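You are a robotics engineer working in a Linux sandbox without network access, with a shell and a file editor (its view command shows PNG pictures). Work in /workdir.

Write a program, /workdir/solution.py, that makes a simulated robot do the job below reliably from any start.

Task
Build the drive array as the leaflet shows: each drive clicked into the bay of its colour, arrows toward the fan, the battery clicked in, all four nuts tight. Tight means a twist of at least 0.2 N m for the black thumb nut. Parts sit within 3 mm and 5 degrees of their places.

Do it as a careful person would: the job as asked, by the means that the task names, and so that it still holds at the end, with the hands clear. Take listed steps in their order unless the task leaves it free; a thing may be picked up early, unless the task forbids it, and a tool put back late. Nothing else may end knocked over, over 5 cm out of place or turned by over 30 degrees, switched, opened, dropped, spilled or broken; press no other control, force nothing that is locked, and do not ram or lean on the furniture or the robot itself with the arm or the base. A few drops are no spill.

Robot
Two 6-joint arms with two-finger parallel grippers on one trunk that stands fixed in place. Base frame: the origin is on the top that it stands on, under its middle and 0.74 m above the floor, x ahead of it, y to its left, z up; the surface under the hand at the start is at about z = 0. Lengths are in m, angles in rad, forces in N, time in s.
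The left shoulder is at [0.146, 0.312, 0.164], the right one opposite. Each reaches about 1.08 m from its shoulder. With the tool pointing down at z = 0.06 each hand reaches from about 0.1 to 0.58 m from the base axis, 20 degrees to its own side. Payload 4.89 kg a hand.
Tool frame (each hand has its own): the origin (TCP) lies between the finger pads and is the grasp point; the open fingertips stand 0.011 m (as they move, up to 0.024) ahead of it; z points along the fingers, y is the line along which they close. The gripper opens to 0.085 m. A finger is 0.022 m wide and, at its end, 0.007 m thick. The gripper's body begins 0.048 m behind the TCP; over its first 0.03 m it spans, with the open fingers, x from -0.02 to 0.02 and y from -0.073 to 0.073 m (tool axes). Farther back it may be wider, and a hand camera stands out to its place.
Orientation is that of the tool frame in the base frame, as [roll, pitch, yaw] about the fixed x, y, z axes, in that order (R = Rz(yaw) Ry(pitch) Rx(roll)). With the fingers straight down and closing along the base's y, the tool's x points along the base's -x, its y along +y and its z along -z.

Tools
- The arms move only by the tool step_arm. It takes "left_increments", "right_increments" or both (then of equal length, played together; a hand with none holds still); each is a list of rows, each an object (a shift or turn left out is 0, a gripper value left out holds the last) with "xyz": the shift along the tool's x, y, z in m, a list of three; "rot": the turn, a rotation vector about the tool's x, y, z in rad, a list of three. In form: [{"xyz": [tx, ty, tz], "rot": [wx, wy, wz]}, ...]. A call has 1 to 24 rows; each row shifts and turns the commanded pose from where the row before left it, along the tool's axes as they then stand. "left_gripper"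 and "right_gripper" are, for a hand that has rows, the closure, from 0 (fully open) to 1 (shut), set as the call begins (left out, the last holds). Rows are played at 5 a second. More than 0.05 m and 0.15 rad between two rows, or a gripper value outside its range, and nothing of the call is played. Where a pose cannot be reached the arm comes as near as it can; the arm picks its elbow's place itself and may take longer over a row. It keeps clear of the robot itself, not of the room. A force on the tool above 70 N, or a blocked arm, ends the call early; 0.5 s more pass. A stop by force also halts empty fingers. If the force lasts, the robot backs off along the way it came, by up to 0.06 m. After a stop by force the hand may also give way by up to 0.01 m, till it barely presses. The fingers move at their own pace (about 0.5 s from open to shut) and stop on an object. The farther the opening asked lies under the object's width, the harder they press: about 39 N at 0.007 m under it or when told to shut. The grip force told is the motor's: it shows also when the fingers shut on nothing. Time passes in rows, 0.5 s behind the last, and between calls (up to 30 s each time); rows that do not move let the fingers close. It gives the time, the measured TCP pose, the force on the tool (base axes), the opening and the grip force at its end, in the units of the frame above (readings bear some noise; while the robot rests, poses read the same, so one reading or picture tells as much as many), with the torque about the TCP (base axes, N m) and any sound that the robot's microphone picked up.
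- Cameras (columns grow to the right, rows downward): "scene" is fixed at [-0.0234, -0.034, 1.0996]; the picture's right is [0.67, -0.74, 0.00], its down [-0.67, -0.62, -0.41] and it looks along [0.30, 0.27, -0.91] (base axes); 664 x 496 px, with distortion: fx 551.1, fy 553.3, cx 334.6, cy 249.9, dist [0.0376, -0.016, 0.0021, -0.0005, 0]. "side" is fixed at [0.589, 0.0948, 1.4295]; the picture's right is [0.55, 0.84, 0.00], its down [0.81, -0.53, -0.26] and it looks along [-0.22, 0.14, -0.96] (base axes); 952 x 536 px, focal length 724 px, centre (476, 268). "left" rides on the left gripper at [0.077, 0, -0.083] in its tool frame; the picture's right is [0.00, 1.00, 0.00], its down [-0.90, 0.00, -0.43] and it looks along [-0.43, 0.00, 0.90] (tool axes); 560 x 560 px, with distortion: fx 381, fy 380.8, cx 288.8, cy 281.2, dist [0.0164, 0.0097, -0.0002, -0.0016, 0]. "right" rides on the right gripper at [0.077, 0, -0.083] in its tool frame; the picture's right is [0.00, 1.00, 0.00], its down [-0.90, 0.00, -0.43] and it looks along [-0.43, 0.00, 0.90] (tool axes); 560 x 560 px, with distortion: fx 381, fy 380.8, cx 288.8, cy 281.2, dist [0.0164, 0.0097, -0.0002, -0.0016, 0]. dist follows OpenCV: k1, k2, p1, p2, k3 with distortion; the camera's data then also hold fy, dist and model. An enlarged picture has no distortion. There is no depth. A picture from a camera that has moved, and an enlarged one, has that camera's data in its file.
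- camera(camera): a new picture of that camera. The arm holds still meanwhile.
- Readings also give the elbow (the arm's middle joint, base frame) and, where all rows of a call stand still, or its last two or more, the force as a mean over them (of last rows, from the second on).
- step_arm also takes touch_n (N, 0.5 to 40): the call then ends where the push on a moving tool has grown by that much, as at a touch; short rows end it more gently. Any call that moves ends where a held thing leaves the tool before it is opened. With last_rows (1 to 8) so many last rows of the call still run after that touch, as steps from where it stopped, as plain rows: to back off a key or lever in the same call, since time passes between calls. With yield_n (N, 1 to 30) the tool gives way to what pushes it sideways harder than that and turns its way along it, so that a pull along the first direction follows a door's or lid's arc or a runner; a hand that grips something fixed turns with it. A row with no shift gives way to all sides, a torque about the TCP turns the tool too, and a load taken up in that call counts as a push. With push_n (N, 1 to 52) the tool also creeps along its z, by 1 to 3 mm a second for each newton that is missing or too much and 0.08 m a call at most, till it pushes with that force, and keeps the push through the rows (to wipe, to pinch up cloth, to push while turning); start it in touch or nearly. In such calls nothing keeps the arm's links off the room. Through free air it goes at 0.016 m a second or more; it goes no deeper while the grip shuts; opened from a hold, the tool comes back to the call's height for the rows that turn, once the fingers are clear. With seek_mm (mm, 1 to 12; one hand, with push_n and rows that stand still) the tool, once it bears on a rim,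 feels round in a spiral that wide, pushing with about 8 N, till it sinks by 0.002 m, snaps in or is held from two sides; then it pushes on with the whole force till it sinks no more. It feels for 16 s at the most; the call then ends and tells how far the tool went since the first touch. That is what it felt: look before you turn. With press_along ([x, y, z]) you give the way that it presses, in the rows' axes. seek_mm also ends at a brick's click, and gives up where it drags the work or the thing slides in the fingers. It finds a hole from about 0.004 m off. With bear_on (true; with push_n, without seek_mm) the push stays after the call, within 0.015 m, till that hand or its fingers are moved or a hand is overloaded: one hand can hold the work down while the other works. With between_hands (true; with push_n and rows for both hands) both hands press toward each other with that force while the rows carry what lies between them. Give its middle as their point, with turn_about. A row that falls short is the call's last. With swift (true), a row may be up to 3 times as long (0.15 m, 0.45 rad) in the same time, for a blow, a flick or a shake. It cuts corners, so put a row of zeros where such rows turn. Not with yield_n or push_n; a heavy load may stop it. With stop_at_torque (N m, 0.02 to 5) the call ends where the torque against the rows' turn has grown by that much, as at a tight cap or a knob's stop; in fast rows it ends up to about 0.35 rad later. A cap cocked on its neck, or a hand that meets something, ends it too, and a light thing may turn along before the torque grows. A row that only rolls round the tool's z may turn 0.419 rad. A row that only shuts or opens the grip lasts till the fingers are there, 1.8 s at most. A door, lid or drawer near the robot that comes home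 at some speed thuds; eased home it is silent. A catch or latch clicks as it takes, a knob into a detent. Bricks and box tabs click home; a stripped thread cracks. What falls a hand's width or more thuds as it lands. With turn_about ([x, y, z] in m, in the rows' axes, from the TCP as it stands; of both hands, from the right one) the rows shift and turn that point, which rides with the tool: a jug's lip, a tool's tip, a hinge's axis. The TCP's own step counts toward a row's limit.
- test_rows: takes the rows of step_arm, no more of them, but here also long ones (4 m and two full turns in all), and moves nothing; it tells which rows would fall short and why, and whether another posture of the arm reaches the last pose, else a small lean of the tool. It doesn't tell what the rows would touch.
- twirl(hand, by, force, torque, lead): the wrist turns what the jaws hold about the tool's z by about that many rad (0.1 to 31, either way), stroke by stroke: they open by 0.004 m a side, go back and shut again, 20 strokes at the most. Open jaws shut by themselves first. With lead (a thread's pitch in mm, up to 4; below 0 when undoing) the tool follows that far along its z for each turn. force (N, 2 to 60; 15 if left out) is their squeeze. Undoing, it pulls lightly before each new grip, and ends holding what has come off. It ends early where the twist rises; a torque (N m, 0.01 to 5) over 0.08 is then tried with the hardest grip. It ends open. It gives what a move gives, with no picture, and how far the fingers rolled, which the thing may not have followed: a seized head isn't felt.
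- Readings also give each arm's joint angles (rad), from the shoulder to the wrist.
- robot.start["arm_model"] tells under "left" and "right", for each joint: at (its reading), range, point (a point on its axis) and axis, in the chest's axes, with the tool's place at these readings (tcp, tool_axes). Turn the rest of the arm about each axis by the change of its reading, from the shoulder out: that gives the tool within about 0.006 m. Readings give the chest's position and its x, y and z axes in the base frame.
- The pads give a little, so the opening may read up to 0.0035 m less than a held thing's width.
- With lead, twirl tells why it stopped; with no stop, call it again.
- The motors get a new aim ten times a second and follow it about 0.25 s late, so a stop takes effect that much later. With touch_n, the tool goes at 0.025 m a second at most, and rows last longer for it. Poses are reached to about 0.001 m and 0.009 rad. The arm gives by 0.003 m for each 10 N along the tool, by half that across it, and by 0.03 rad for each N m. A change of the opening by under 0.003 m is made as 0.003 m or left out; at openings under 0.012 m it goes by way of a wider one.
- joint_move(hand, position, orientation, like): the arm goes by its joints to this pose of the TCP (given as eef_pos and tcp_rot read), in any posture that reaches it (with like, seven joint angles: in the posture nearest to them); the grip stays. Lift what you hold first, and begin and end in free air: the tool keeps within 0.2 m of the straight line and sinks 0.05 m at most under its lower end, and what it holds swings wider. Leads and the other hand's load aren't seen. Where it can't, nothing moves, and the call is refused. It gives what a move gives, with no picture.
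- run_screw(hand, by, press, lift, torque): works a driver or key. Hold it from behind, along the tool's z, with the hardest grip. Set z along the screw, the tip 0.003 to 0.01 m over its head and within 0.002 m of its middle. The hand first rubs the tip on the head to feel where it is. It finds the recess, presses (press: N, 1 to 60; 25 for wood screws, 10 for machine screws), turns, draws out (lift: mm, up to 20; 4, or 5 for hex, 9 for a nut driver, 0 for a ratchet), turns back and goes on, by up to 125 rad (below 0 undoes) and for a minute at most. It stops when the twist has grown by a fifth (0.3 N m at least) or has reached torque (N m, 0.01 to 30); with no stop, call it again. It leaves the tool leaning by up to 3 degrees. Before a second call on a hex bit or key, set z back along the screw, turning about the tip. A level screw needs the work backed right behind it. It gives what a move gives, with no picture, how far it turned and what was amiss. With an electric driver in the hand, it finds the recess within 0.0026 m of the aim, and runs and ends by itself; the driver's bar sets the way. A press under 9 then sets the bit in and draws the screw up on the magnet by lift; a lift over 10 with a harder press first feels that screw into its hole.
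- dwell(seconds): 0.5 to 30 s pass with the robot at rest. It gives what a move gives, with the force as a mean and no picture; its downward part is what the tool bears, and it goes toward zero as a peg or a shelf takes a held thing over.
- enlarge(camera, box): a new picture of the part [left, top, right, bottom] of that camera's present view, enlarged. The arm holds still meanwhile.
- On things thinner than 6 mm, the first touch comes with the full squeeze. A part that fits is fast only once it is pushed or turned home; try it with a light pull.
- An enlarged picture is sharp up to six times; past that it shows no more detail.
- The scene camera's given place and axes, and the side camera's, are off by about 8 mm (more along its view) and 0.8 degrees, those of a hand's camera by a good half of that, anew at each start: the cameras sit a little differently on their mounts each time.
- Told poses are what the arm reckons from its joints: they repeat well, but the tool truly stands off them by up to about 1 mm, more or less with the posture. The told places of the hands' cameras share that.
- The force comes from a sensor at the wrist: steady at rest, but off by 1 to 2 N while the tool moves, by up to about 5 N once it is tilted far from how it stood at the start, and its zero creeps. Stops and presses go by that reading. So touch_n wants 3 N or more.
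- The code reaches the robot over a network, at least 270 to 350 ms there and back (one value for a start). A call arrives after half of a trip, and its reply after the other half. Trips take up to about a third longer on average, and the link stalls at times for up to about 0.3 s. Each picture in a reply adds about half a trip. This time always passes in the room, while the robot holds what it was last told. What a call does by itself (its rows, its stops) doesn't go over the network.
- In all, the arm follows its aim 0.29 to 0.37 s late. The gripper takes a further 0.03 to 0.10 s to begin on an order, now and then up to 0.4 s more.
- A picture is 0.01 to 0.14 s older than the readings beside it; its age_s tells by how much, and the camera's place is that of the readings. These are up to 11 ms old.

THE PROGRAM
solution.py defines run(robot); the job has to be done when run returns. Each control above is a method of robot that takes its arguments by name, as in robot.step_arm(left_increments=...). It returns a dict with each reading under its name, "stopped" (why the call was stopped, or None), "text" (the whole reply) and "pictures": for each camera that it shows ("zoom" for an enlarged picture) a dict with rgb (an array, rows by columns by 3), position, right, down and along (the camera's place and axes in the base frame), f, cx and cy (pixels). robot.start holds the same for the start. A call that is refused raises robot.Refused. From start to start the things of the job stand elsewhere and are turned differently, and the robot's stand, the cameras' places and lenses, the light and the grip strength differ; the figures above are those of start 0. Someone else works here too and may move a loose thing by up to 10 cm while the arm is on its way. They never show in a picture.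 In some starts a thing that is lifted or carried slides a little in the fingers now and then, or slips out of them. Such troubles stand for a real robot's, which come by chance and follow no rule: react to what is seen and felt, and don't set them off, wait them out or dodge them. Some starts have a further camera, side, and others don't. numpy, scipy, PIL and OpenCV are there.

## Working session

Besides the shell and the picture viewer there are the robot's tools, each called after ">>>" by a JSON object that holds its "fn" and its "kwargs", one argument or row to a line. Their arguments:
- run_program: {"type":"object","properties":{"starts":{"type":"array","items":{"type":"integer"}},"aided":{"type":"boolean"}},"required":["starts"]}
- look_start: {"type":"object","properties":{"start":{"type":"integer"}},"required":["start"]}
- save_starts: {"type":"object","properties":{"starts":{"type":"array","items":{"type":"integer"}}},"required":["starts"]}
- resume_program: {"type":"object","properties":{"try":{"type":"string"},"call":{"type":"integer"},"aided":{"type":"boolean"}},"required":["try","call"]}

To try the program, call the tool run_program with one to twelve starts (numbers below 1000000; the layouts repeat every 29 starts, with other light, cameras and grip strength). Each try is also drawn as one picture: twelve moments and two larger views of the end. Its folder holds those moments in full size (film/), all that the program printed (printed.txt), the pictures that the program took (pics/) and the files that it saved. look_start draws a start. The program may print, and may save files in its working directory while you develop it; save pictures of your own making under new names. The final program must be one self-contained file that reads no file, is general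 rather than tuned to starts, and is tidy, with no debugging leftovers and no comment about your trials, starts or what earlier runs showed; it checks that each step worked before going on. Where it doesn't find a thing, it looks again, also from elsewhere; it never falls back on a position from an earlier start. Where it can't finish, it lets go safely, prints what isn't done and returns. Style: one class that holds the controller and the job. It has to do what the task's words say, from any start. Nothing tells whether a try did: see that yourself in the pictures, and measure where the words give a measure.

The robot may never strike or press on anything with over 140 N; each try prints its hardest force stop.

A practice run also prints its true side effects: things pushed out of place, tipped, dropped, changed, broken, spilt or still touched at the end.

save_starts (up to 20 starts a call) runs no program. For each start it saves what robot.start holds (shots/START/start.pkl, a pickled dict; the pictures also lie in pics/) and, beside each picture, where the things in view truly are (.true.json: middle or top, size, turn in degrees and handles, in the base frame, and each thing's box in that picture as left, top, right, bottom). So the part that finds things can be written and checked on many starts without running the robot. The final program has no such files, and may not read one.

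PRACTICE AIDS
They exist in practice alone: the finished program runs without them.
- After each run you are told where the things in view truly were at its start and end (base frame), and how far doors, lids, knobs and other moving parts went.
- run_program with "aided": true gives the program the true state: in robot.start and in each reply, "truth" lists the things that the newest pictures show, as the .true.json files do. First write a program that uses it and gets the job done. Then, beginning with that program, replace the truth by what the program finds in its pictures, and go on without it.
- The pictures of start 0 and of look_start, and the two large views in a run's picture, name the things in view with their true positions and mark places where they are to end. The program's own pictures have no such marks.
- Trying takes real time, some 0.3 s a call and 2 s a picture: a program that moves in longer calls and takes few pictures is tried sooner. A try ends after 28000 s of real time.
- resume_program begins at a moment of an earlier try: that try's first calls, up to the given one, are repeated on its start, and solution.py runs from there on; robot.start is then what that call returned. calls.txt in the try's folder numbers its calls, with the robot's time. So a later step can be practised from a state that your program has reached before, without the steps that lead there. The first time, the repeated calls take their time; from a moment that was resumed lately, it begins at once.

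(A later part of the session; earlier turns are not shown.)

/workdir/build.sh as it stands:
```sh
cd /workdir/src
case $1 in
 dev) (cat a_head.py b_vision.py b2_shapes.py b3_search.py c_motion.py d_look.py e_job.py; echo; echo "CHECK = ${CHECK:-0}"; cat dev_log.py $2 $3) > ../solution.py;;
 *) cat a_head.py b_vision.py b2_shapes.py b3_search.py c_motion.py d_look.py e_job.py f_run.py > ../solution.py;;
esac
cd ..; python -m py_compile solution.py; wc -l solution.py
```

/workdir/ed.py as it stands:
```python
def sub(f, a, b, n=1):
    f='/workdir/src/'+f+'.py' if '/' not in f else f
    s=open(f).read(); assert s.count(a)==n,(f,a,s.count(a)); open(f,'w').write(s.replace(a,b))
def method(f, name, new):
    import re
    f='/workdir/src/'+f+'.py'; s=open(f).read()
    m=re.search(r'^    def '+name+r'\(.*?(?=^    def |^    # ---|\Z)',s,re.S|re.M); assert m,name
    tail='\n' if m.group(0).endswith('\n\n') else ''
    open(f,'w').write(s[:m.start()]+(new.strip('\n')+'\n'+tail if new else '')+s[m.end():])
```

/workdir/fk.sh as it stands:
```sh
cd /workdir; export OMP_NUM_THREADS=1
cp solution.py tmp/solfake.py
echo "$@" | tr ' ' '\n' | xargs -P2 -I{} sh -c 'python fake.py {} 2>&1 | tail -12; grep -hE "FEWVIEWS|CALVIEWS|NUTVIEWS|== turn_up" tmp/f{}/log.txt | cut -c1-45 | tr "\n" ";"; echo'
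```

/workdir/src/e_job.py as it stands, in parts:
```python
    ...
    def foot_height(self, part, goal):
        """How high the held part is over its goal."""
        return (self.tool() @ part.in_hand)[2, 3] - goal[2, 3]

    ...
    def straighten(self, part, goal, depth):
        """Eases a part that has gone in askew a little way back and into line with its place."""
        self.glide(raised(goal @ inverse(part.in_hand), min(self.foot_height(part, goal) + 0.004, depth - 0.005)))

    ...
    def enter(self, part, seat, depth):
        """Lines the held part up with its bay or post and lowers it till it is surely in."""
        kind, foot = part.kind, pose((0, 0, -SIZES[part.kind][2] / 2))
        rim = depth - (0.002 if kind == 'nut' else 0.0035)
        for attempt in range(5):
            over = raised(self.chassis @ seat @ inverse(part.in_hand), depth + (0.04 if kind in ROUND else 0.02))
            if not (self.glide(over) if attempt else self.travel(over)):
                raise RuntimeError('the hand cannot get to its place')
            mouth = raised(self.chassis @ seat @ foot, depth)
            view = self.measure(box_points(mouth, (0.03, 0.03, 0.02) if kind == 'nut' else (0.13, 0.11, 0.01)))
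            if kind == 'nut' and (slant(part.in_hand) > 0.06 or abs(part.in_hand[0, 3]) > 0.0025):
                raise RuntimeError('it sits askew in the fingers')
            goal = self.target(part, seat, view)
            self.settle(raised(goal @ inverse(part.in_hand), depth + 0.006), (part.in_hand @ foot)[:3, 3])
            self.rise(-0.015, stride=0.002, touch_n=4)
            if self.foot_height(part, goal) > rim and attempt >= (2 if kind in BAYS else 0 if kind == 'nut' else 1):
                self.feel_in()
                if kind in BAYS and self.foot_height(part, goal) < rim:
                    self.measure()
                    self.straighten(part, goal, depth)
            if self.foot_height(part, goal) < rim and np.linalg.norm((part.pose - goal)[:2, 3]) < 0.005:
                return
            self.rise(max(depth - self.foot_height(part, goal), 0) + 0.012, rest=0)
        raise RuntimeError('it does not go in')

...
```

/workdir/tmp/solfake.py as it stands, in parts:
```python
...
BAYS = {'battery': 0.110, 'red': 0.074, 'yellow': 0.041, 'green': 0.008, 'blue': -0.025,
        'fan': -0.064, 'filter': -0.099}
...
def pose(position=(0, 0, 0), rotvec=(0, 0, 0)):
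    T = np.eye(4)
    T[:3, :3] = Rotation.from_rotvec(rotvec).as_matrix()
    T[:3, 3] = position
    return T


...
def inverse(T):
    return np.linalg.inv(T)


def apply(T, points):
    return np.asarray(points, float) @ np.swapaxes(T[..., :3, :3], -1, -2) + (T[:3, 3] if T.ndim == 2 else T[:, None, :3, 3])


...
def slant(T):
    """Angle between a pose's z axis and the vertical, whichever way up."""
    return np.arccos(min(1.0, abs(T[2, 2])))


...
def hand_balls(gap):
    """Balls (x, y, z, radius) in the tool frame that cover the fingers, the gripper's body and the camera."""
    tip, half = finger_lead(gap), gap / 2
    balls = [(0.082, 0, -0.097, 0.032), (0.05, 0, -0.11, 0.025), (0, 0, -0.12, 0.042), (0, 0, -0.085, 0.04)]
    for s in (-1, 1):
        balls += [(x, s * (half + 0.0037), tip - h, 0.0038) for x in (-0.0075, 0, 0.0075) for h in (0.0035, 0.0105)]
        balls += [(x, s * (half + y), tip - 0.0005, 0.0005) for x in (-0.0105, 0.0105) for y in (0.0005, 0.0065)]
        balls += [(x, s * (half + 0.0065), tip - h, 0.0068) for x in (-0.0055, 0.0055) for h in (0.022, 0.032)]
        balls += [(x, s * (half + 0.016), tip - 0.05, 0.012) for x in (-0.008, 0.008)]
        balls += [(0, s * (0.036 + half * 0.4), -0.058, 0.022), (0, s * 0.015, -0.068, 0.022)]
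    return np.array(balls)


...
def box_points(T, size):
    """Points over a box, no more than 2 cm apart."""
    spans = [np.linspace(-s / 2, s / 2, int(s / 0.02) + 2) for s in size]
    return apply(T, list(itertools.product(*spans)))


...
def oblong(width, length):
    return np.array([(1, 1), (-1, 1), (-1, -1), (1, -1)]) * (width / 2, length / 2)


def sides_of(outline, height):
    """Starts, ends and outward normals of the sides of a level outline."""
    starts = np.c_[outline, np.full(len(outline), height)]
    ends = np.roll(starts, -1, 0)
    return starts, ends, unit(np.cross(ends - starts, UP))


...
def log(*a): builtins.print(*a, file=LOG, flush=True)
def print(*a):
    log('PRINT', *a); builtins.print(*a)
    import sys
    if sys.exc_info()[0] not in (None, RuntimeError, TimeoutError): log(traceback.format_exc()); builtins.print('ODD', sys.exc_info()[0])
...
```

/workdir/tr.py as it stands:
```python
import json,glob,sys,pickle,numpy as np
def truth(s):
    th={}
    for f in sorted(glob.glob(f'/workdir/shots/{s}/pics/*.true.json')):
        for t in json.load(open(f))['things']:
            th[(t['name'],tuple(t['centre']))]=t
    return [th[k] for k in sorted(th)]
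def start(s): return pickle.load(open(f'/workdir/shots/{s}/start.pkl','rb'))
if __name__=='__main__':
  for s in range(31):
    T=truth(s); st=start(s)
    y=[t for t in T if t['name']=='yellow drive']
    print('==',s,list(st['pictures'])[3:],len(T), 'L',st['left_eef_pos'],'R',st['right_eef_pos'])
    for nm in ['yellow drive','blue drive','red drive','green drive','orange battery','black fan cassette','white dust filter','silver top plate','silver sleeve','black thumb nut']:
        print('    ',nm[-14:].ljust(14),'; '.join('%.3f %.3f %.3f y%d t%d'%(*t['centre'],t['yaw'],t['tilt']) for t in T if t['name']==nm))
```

View /workdir/v/ps.png

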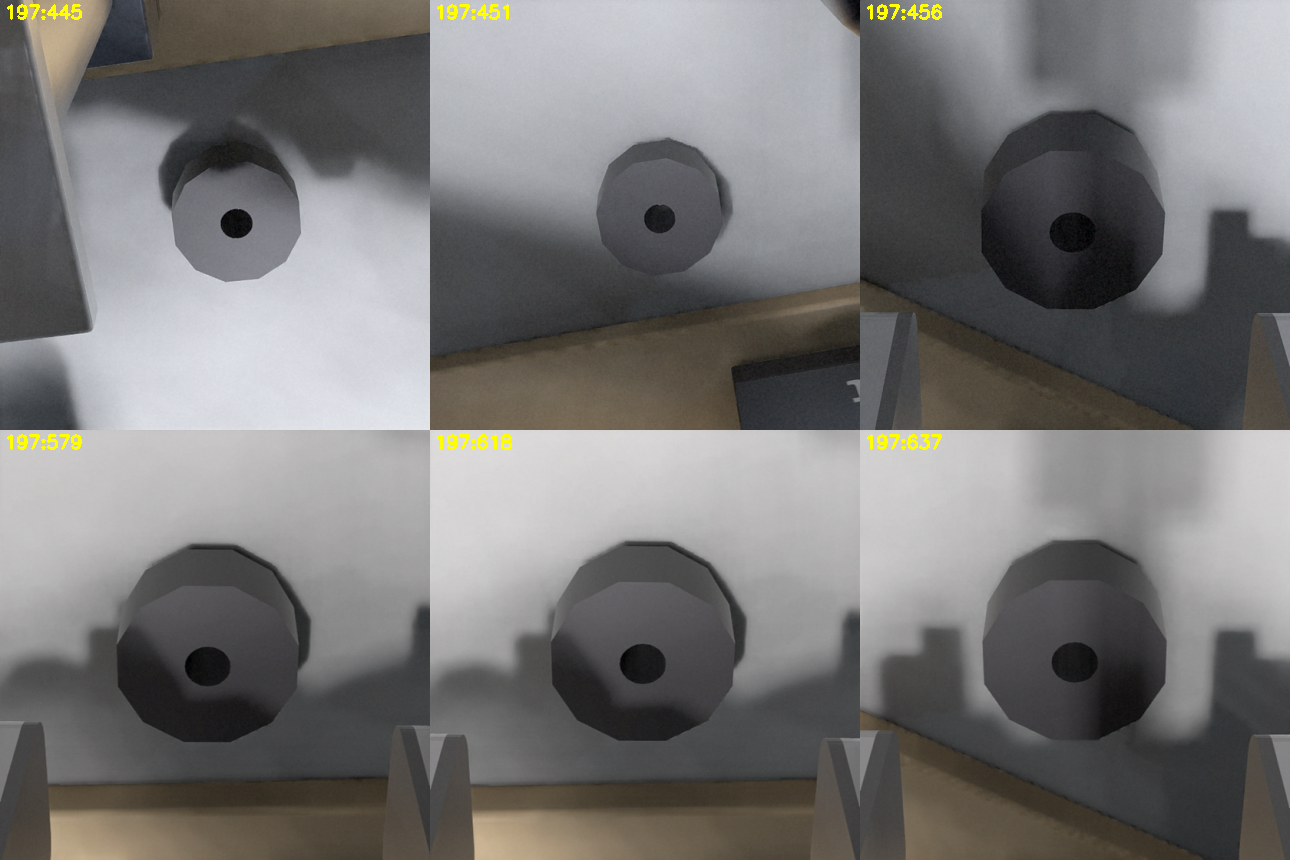

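```bash
cd /workdir; cat > t49.py <<'E'
from st import *
import re
fl=lambda s:[float(x) for x in re.findall(r'-?\d+\.\d+',s)]
im=np.full((900,900,3),255,np.uint8); K=4500
px=lambda p:(np.array(p)[...,:2]*K+450).round().astype(np.int32)
rows=[]
for f in sorted(glob.glob('runs/0[12][2345]_start*/log.txt')+glob.glob('runs/021_start*/log.txt')):
    T=open(f).read(); m=re.search(r'fit offset plate plate \S+ (\[.*?\])',T)
    if not m: continue
    P=np.array(fl(m.group(1)))/1000
    for l in T[m.end():].split('\n'):
        if 'touch_n=5' in l and ' step ' in l:
            v=fl(l); tool=pose(np.array(v[:3])/1000,Rotation.from_euler('xyz',np.add(v[3:6],(180,0,0)),degrees=True).as_rotvec())
            if v[2]>100: continue
            hit='TOUCH' in l and v[2]>40
            pts=box_points(pose((P[0],P[1],.134)),(.125,.27,0)); c=apply(inverse(tool),apply(pose((P[0],P[1],.134)),np.c_[oblong(.125,.27),np.zeros(4)]))
            a,b,_=sides_of(oblong(.125,.27),0); e=np.concatenate([np.linspace(p,q,200) for p,q in zip(a,b)]); e=apply(inverse(tool),e+(P[0],P[1],.134)); n=e[np.hypot(*e[:,:2].T).argmin()]
            if np.hypot(*n[:2])<.085:
                rows.append((hit,np.hypot(*n[:2]),n,f,v[2],np.degrees(slant(tool))))
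                if slant(tool)<.1: cv2.polylines(im,[px(c)],True,(0,0,255) if hit else (0,160,0),1)
for r in sorted(rows,key=lambda r:r[1]): print(r[0],'%.0f'%(r[1]*1000),r[2]*1000,r[3][5:17],r[4],'%.0f'%r[5])
for b in hand_balls(.038)[:4]: cv2.circle(im,px(b).tolist(),int(b[3]*K),(255,0,0),1)
cv2.imwrite('v/ps.png',im)
E
OMP_NUM_THREADS=1 python t49.py
```

```text
True 45 [-44.5   1.6 -82.6] 022_start110 43.1 14
False 45 [ -32.2  -32.1 -105.6] 015_start81/ 28.1 1
True 46 [-46.   -3.4 -82.3] 022_start113 51.8 0
False 46 [ -35.2  -29.9 -107.6] 022_start139 26.7 0
True 47 [-45.2 -11.3 -82.2] 025_start197 51.7 1
True 47 [-45.9  12.3 -82.5] 025_start197 52.2 1
True 48 [-48.3   1.2 -82.2] 022_start110 42.6 14
True 48 [-47.5  -9.8 -82.6] 025_start197 51.7 0
True 49 [-47.3  12.3 -82.8] 025_start197 51.5 0
True 49 [-48.   -9.7 -82.8] 025_start197 51.7 1
False 52 [ -43.3   28.2 -106.7] 024_start153 27.1 0
True 52 [-47.7 -20.1 -82.3] 024_start153 51.9 0
True 53 [-48.5 -20.5 -82.7] 015_start66/ 51.5 1
False 54 [ -39.4  -37.1 -108.1] 013_start33/ 25.6 1
True 57 [-55.8 -12.3 -82.8] 024_start149 52.4 1
False 58 [ -40.5   41.8 -105.9] 013_start32/ 28.7 1
False 59 [ -40.1   43.3 -107.3] 024_start148 27.0 1
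False 59 [-54.1  24.8 -90.2] 022_start139 32.0 18
False 61 [-41.1  45.7 -97.3] 013_start29/ 36.3 0
False 64 [ -44.2   46.6 -106.7] 013_start51/ 28.3 1
False 65 [-62.7 -16.9 -93.3] 015_start74/ 27.7 15
False 65 [-63.2 -16.8 -94.3] 025_start190 26.8 15
False 66 [-51.1  41.2 -94.8] 022_start113 29.4 15
False 66 [-65.1 -11.1 -92.6] 022_start110 27.8 15
False 67 [  20.5   63.3 -108.1] 025_start196 26.0 0
False 67 [ 20.5  63.5 -96.7] 024_start147 36.5 1
False 67 [ 21.9  63.3 -97.8] 013_start31/ 35.7 0
False 68 [   5.2   67.8 -113.4] 024_start145 38.0 30
False 68 [-68.3   0.8 -72.4] 022_start110 37.2 30
False 70 [ -17.2   67.9 -107.9] 025_start188 26.2 0
False 70 [ -13.4   68.7 -107.4] 015_start72/ 26.7 0
False 70 [ -23.   -66.3 -107.9] 013_start44/ 26.4 0
False 71 [ 20.6  67.5 -97.8] 021_start112 35.8 0
False 71 [ 36.3  60.8 -98.4] 022_start112 35.8 0
False 71 [-70.2 -10.2 -90.1] 025_start197 28.9 15
False 71 [ 35.6  62.  -95.7] 021_start112 37.9 1
False 72 [ 34.4  63.  -95.5] 022_start112 37.2 1
False 72 [ -31.3   65.  -107.1] 022_start113 27.0 0
False 73 [-61.4 -38.6 -94.5] 024_start149 27.7 15
False 73 [ -71.5   13.9 -107.3] 025_start181 27.9 1
False 74 [ -62.3   40.2 -126.6] 013_start44/ 27.4 14
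False 79 [ -29.4   72.9 -108.1] 015_start76/ 26.7 1
False 80 [-39.7  69.  -90.4] 021_start125 36.6 15
False 80 [   3.7  -79.8 -193.8] 022_start139 33.6 60
False 80 [  20.3  -77.5 -135.4] 021_start102 27.1 30
False 80 [-77.3 -20.9 -89.2] 022_start140 27.9 15
False 81 [   2.9  -80.6 -115.2] 021_start102 39.1 30
False 82 [ 35.1  74.7 -98.6] 024_start160 36.5 1
False 83 [  50.1  -66.5 -107.2] 015_start69/ 27.6 1
False 84 [ 66.7 -51.  -98.2] 015_start77/ 36.1 0
False 84 [ 24.8 -80.3 -98.3] 024_start149 35.4 0
False 84 [ 15.8 -83.  -98.8] 022_start110 36.1 1
False 85 [   2.4   84.6 -107.9] 025_start195 26.2 0
```

View /workdir/v/ps.png

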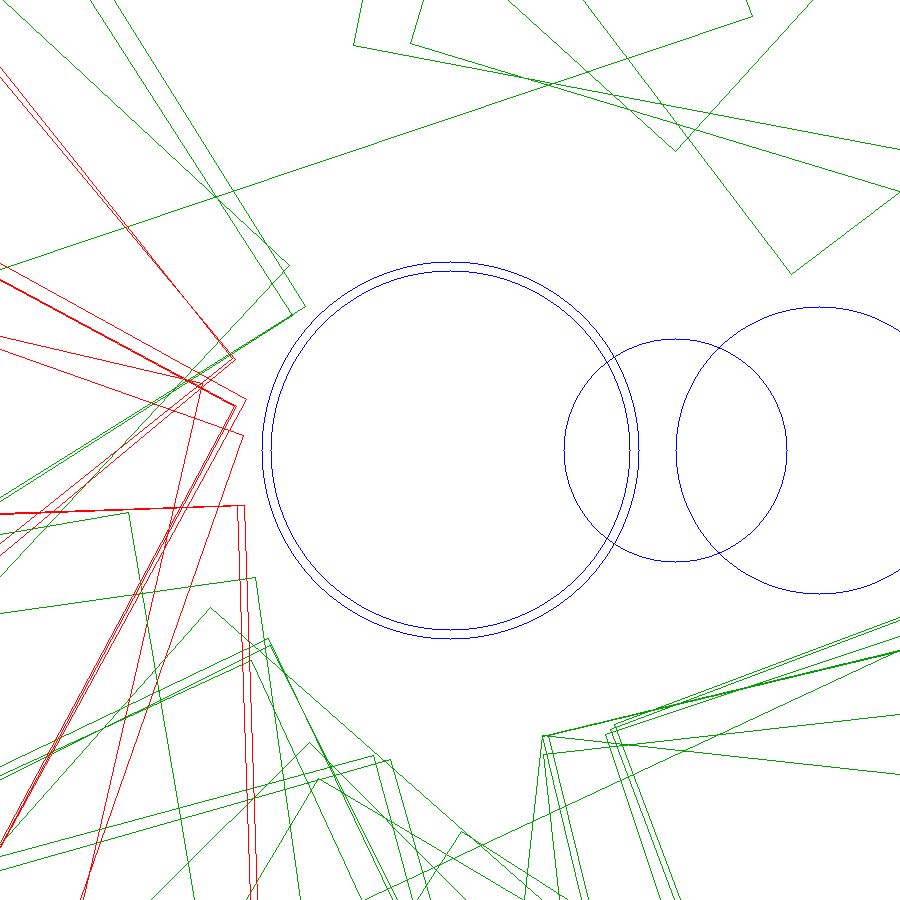

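```bash
cd /workdir; cat > e9.py <<'E'
from ed import *
sub('a_head','''    balls = [(0.082, 0, -0.097, 0.032), (0.05, 0, -0.11, 0.025), (0, 0, -0.12, 0.042), (0, 0, -0.085, 0.04)]
    for s in (-1, 1):
''','''    balls = [(0.082, 0, -0.097, 0.032), (0.05, 0, -0.11, 0.025), (0, 0, -0.12, 0.042), (0, 0, -0.085, 0.04)]
    for s in (-1, 1):
        balls += [(-0.045, s * 0.009, z, 0.016) for z in (-0.096, -0.115)]
''')
sub('e_job','''        rim = depth - (0.002 if kind == 'nut' else 0.0035)
''','''        rim, surely_in = depth - (0.002 if kind == 'nut' else 0.0055), depth - (0.0045 if kind == 'nut' else 0.0055)
''')
sub('e_job','''            if self.foot_height(part, goal) > rim and attempt >= (2 if kind in BAYS else 0 if kind == 'nut' else 1):
''','''            if self.foot_height(part, goal) > surely_in and attempt >= (2 if kind in BAYS else 0 if kind == 'nut' else 1):
''')
sub('e_job','min(self.foot_height(part, goal) + 0.004, depth - 0.005)','min(self.foot_height(part, goal) + 0.004, depth - 0.008)')
E
python e9.py; sed -n 135,170p src/e_job.py; grep -h "seek_mm" runs/0{13,15,24,25,22}_start*/log.txt | grep -v "g2[4-7]\.\|g1[4-6]\." | cut -c1-220 | awk '{print $5,$6,$7,$15, $(NF-2),$(NF-1),$NF}' | head -50; grep -h -B3 -A6 "pic enter.*measure" runs/025_start*/log.txt | grep -A4 seek_mm | head -5; grep -h -A4 seek_mm runs/025_start*/log.txt | grep -B3 -A3 "fit measure" | cut -c1-200
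```

```text
    def rock(self):
        """Wiggles the held plate under a light push, so that no corner stays caught on a post's shoulder."""
        moves = ('rot', (0, 0, 0.009)), ('xyz', (0, 0.001, 0)), ('xyz', (0.001, 0, 0))
        for reach in (1, 2):
            self.play([{key: [times * reach * value for value in move]} for key, move in moves for times in (1, 0, -2, 0, 1, 0, 0)], push_n=5)

    def enter(self, part, seat, depth):
        """Lines the held part up with its bay or post and lowers it till it is surely in."""
        kind, foot = part.kind, pose((0, 0, -SIZES[part.kind][2] / 2))
        rim, surely_in = depth - (0.002 if kind == 'nut' else 0.0055), depth - (0.0045 if kind == 'nut' else 0.0055)
        for attempt in range(5):
            over = raised(self.chassis @ seat @ inverse(part.in_hand), depth + (0.04 if kind in ROUND else 0.02))
            if not (self.glide(over) if attempt else self.travel(over)):
                raise RuntimeError('the hand cannot get to its place')
            mouth = raised(self.chassis @ seat @ foot, depth)
            view = self.measure(box_points(mouth, (0.03, 0.03, 0.02) if kind == 'nut' else (0.13, 0.11, 0.01)))
            if kind == 'nut' and (slant(part.in_hand) > 0.06 or abs(part.in_hand[0, 3]) > 0.0025):
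                raise RuntimeError('it sits askew in the fingers')
            goal = self.target(part, seat, view)
            self.settle(raised(goal @ inverse(part.in_hand), depth + 0.006), (part.in_hand @ foot)[:3, 3])
            self.rise(-0.015, stride=0.002, touch_n=4)
            if self.foot_height(part, goal) > surely_in and attempt >= (2 if kind in BAYS else 0 if kind == 'nut' else 1):
                self.feel_in()
                if kind in BAYS and self.foot_height(part, goal) < rim:
                    self.measure()
                    self.straighten(part, goal, depth)
            if self.foot_height(part, goal) < rim and np.linalg.norm((part.pose - goal)[:2, 3]) < 0.005:
                return
            self.rise(max(depth - self.foot_height(part, goal), 0) + 0.012, rest=0)
        raise RuntimeError('it does not go in')

    def offset(self, part):
        """Looks at a part that has been let go in its place, and tells how it stands off that."""
        frame = self.surroundings(part, 0.045 if part.kind in BAYS or part.kind == 'sleeve' else 0.015)
        views = self.views_round(part.pose[:3, 3], 0.33, frame) if part.kind == 'plate' else [self.photo(frame)]
[227.5 199.5 99.2] g19.9 bears again, o
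[279.7 350.2 100.7] g20.0 again, or i
[228.0 163.9 126.9] g12.9 and bears again,
[230.2 99.6 126.6] g12.9 and bears again,
[228.6 98.8 133.7] g12.9 bears again, or
[227.5 118.2 127.6] g13.2 [-0.003, 0.0041, -0.0001]
[231.4 215.7 127.6] g12.7 [0.0013, 0.0013, -0.0001]
[226.6 163.9 125.4] g12.8 [0.0007, -0.0018, -0.0002]
[285.4 250.1 141.4] g13.1 and bears again,
[230.6 165.1 125.8] g12.8 [0.0013, 0.0006, -0.0003]
[226.0 200.3 99.1] g20.1 and bears again,
[231.4 98.1 126.3] g12.9 and bears again
[281.6 349.8 100.9] g20.2 bears again, o
[283.5 318.2 125.4] g13.0 [-0.0016, 0.0035, 0.0]
[225.3 162.8 125.6] g12.9 [0.0001, -0.0008, -0.0007]
[229.5 250.1 106.5] g20.0 and bears again,
[231.4 112.9 127.9] g12.8 [0.0014, -0.0017, -0.0005]
[228.6 99.0 126.7] g12.7 [0.0013, 0.0007, -0.0001]
[227.3 164.8 125.0] g12.7 it sank an
[278.2 350.6 99.1] g20.0 bears again, or
[224.6 96.9 147.2] g12.8 [-0.0007, -0.0008, -0.004]
[227.5 163.4 125.3] g13.1 [0.0026, -0.001, -0.0006]
[229.6 98.7 126.9] g13.2 [0.0024, 0.0002, -0.0001]
[228.3 98.2 126.2] g13.3 [0.0022, 0.0013, -0.0002]
[229.8 98.1 125.5] g12.8 and bears again
[228.0 167.8 125.6] g13.3 [-0.0014, 0.0032, -0.0004]
[226.9 98.3 126.3] g12.8 and bears again,
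[229.2 163.5 125.9] g12.8 [0.0017, -0.0018, -0.0002]
[279.0 349.6 99.8] g20.1 bears again, o
[282.4 196.8 125.4] g12.8 and bears ag
[227.0 97.6 126.8] g12.8 [-0.0011, -0.003, -0.0008]
[228.5 166.9 124.8] g13.2 [-0.0008, 0.001, -0.0004]
[281.7 250.2 123.7] g13.2 [-0.004, 0.0016, 0.0]
[283.9 316.1 124.6] g13.2 [0.0011, 0.0004, -0.0002]
[229.0 160.9 125.8] g13.1 [0.0012, -0.0018, -0.0002]
[229.4 163.9 126.7] g12.7 [0.0018, 0.0006, -0.0004]
180 step R 328s [229.6 98.7 126.9] [0.2 1.9 -0.8] F [0.0 -0.3 6.1] g13.2 push_n=9 seek_mm=3 the right tool went since the first touch: [0.0024, 0.0002, -0.0001]
181 pic enter green/measure [105, 141, 496, 531]
  fit measure green 0.88 [229.0 98.2 73.4] y-0.9 t1.2 from first start [0.1 -0.1 -2.6]
INHAND [1.7 -0.2 53.4] y-0.0 t179.1 moved [1.7 -0.2 -0.1]
182 step R 330s [227.3 98.6 127.4] [0.2 0.7 0.6] F [3.4 1.6 -1.2] g12.7  
180 step R 328s [229.6 98.7 126.9] [0.2 1.9 -0.8] F [0.0 -0.3 6.1] g13.2 push_n=9 seek_mm=3 the right tool went since the first touch: [0.0024, 0.0002, -0.0001]
181 pic enter green/measure [105, 141, 496, 531]
  fit measure green 0.88 [229.0 98.2 73.4] y-0.9 t1.2 from first start [0.1 -0.1 -2.6]
INHAND [1.7 -0.2 53.4] y-0.0 t179.1 moved [1.7 -0.2 -0.1]
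182 step R 330s [227.3 98.6 127.4] [0.2 0.7 0.6] F [3.4 1.6 -1.2] g12.7  
--
--
--
172 step R 307s [228.3 98.2 126.2] [-0.1 0.9 -1.6] F [1.1 -0.9 5.6] g13.3 push_n=9 seek_mm=3 the right tool went since the first touch: [0.0022, 0.0013, -0.0002]
173 pic enter green/measure [97, 166, 455, 524]
  fit measure green 0.89 [228.0 97.7 72.3] y-1.1 t0.4 from first start [0.3 0.0 -2.3]
INHAND [1.3 -0.5 53.9] y-0.6 t179.4 moved [1.3 -0.5 0.4]
174 step R 309s [227.2 97.3 126.9] [0.4 0.1 -1.7] F [3.1 3.7 -5.7] g13.3  
--
--
--
175 step R 309s [229.8 98.1 125.5] [-0.0 0.5 0.5] F [-0.6 -0.7 3.6] g12.8 push_n=9 seek_mm=3 the right tool went since the first touch: [-0.0003, -0.0003, -0.0238] | stopped in row 3 (right hand): it 
176 pic enter green/measure [89, 160, 488, 560]
  fit measure green 0.90 [229.2 98.6 72.2] y0.6 t0.7 from first start [0.4 0.0 -2.0]
INHAND [-1.2 0.3 53.3] y0.0 t179.7 moved [-1.2 0.3 -0.2]
177 step R 312s [229.6 98.0 129.5] [0.2 0.0 0.0] F [0.2 -0.2 -1.0] g12.8  
--
209 step R 380s [228.0 167.8 125.6] [-1.8 -0.7 0.8] F [-0.2 -1.3 6.2] g13.3 push_n=9 seek_mm=3 the right tool went since the first touch: [-0.0014, 0.0032, -0.0004]
210 pic enter red/measure [89, 158, 490, 560]
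  fit measure red 0.88 [228.3 166.1 72.0] y0.3 t2.3 from first start [-0.2 -0.3 -1.9]
INHAND [-1.4 0.5 53.4] y0.5 t179.5 moved [-1.4 0.5 -0.1]
211 step R 383s [228.9 165.3 126.0] [0.4 -0.1 0.2] F [1.4 -5.4 -1.3] g13.3  
--
--
--
175 step R 303s [226.9 98.3 126.3] [0.3 -0.1 -0.3] F [0.4 -1.4 4.0] g12.8 push_n=9 seek_mm=3 the right tool went since the first touch: [0.0009, 0.0001, -0.0236] | stopped in row 3 (right hand): it sa
176 pic enter green/measure [124, 153, 505, 534]
  fit measure green 0.89 [227.1 99.0 72.1] y-0.3 t0.3 from first start [-0.4 -0.1 -2.8]
INHAND [0.7 0.7 54.2] y0.0 t179.7 moved [0.7 0.7 0.8]
177 step R 306s [226.7 99.1 129.7] [-0.0 0.0 0.1] F [0.3 -1.5 -1.9] g12.8  
--
212 step R 379s [229.2 163.5 125.9] [0.5 1.1 0.1] F [0.2 -2.4 6.1] g12.8 push_n=9 seek_mm=3 the right tool went since the first touch: [0.0017, -0.0018, -0.0002]
213 pic enter red/measure [124, 153, 505, 534]
  fit measure red 0.90 [228.5 164.6 72.5] y0.1 t0.6 from first start [0.2 -0.0 -2.3]
INHAND [1.2 0.8 53.7] y-0.0 t179.4 moved [1.2 0.8 0.2]
214 step R 381s [226.5 164.3 126.7] [0.0 -0.2 -0.4] F [0.7 0.6 -1.8] g12.8  
--
--
--
118 step L 208s [279.0 349.6 99.8] [0.4 1.4 -0.1] F [-1.6 0.1 3.9] g20.1 push_n=9 seek_mm=3 the left tool went since the first touch: [-0.0001, -0.0001, -0.0169] | stopped in row 3 (left hand): it san
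119 pic enter battery/measure [127, 189, 435, 498]
  fit measure battery 0.77 [279.4 349.2 62.8] y-179.8 t0.8 from first start [0.3 -0.1 -2.3]
INHAND [0.3 0.3 36.7] y179.7 t179.0 moved [0.3 0.3 -0.7]
120 step L 211s [278.5 349.7 102.2] [0.1 1.1 -0.1] F [0.0 0.9 -4.3] g20.1  
--
--
--
174 step L 315s [282.4 196.8 125.4] [-0.8 -22.2 -179.8] F [-1.5 -1.4 3.8] g12.8 push_n=9 seek_mm=3 the left tool went since the first touch: [-0.0007, 0.0005, -0.0235] | stopped in row 3 (left hand): 
175 pic enter green/measure [115, 197, 478, 560]
  fit measure green 0.85 [277.8 198.1 71.3] y0.0 t0.6 from first start [0.5 0.0 -3.0]
INHAND [-16.0 0.5 52.1] y179.9 t157.8 moved [-1.0 0.5 1.6]
176 step L 317s [283.4 197.5 129.3] [-0.3 -22.5 -180.0] F [-1.4 -1.2 -0.4] g12.8  
--
--
--
187 step R 332s [227.0 97.6 126.8] [0.4 -0.7 0.0] F [0.6 -1.4 5.4] g12.8 push_n=9 seek_mm=3 the right tool went since the first touch: [-0.0011, -0.003, -0.0008]
188 pic enter green/measure [125, 175, 488, 538]
  fit measure green 0.90 [227.1 99.0 72.4] y0.2 t0.9 from first start [-0.0 0.1 -1.8]
INHAND [0.0 0.9 54.2] y-0.2 t179.8 moved [0.0 0.9 0.7]
189 step R 335s [227.9 98.9 127.0] [0.0 0.0 0.0] F [4.4 -0.6 -0.9] g12.8  
--
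220 step R 401s [228.5 166.9 124.8] [-0.4 1.3 0.3] F [0.3 -2.0 5.7] g13.2 push_n=9 seek_mm=3 the right tool went since the first touch: [-0.0008, 0.001, -0.0004]
221 pic enter red/measure [122, 174, 491, 543]
  fit measure red 0.89 [228.2 166.8 72.3] y0.1 t0.9 from first start [0.9 -0.2 -1.7]
INHAND [1.4 1.2 52.1] y0.2 t178.6 moved [1.4 1.2 -1.4]
222 step R 404s [228.8 165.4 125.1] [0.6 1.2 0.3] F [-0.7 -3.4 -1.4] g13.2  
--
```

```bash
cd /workdir; cat > e9.py <<'E'
from ed import *
sub('e_job','''        rim, surely_in = depth - (0.002 if kind == 'nut' else 0.0055), depth - (0.0045 if kind == 'nut' else 0.0055)
''','''        # A nut sinks only 5 mm before its thread bears, so it is felt in unless it has plainly done that.
        rim, doubtful = (depth - 0.002, depth - 0.0045) if kind == 'nut' else (depth - 0.0055,) * 2
''')
sub('e_job','> surely_in and','> doubtful and')
E
python e9.py; bash build.sh dev; timeout 575 bash fk.sh 4 8 5 3 12 26 2>&1 | cut -c1-260
```

```text
1795 solution.py
4 The drive array is built.
4 clock 938 calls 270 pics 101 cpu 108
CALVIEWS 7;CALVIEWS 7;===== turn_up fan [392.0 -304.0 31.0] y-107.0;NUTVIEWS 3;NUTVIEWS 3;NUTVIEWS 3;===== turn_up nut [113.0 -40.0 8.0] y0.0 t0.0;NUTVIEWS 3;NUTVIEWS 3;
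8 The drive array is built.
8 clock 868 calls 251 pics 93 cpu 114
CALVIEWS 7;CALVIEWS 7;NUTVIEWS 3;NUTVIEWS 3;===== turn_up nut [118.0 -68.0 8.0] y-0.0 t0.;NUTVIEWS 3;NUTVIEWS 3;NUTVIEWS 3;
5 The drive array is built.
5 clock 870 calls 250 pics 93 cpu 101
CALVIEWS 7;CALVIEWS 7;NUTVIEWS 3;NUTVIEWS 3;NUTVIEWS 3;NUTVIEWS 3;===== turn_up nut [337.0 -117.0 10.0] y0.2 t1;NUTVIEWS 3;
3 The drive array is built.
3 clock 848 calls 248 pics 93 cpu 102
CALVIEWS 7;CALVIEWS 7;NUTVIEWS 3;NUTVIEWS 3;NUTVIEWS 3;===== turn_up nut [317.0 -259.0 10.0] y1.7 t2;NUTVIEWS 3;NUTVIEWS 3;
26 The drive array is built.
26 clock 831 calls 238 pics 88 cpu 71
CALVIEWS 7;CALVIEWS 7;NUTVIEWS 3;NUTVIEWS 3;NUTVIEWS 3;NUTVIEWS 3;
12 The drive array is built.
12 clock 868 calls 251 pics 93 cpu 91
CALVIEWS 7;CALVIEWS 7;NUTVIEWS 3;NUTVIEWS 3;NUTVIEWS 3;===== turn_up nut [324.0 -270.0 10.0] y1.0 t2;NUTVIEWS 3;NUTVIEWS 3;
```

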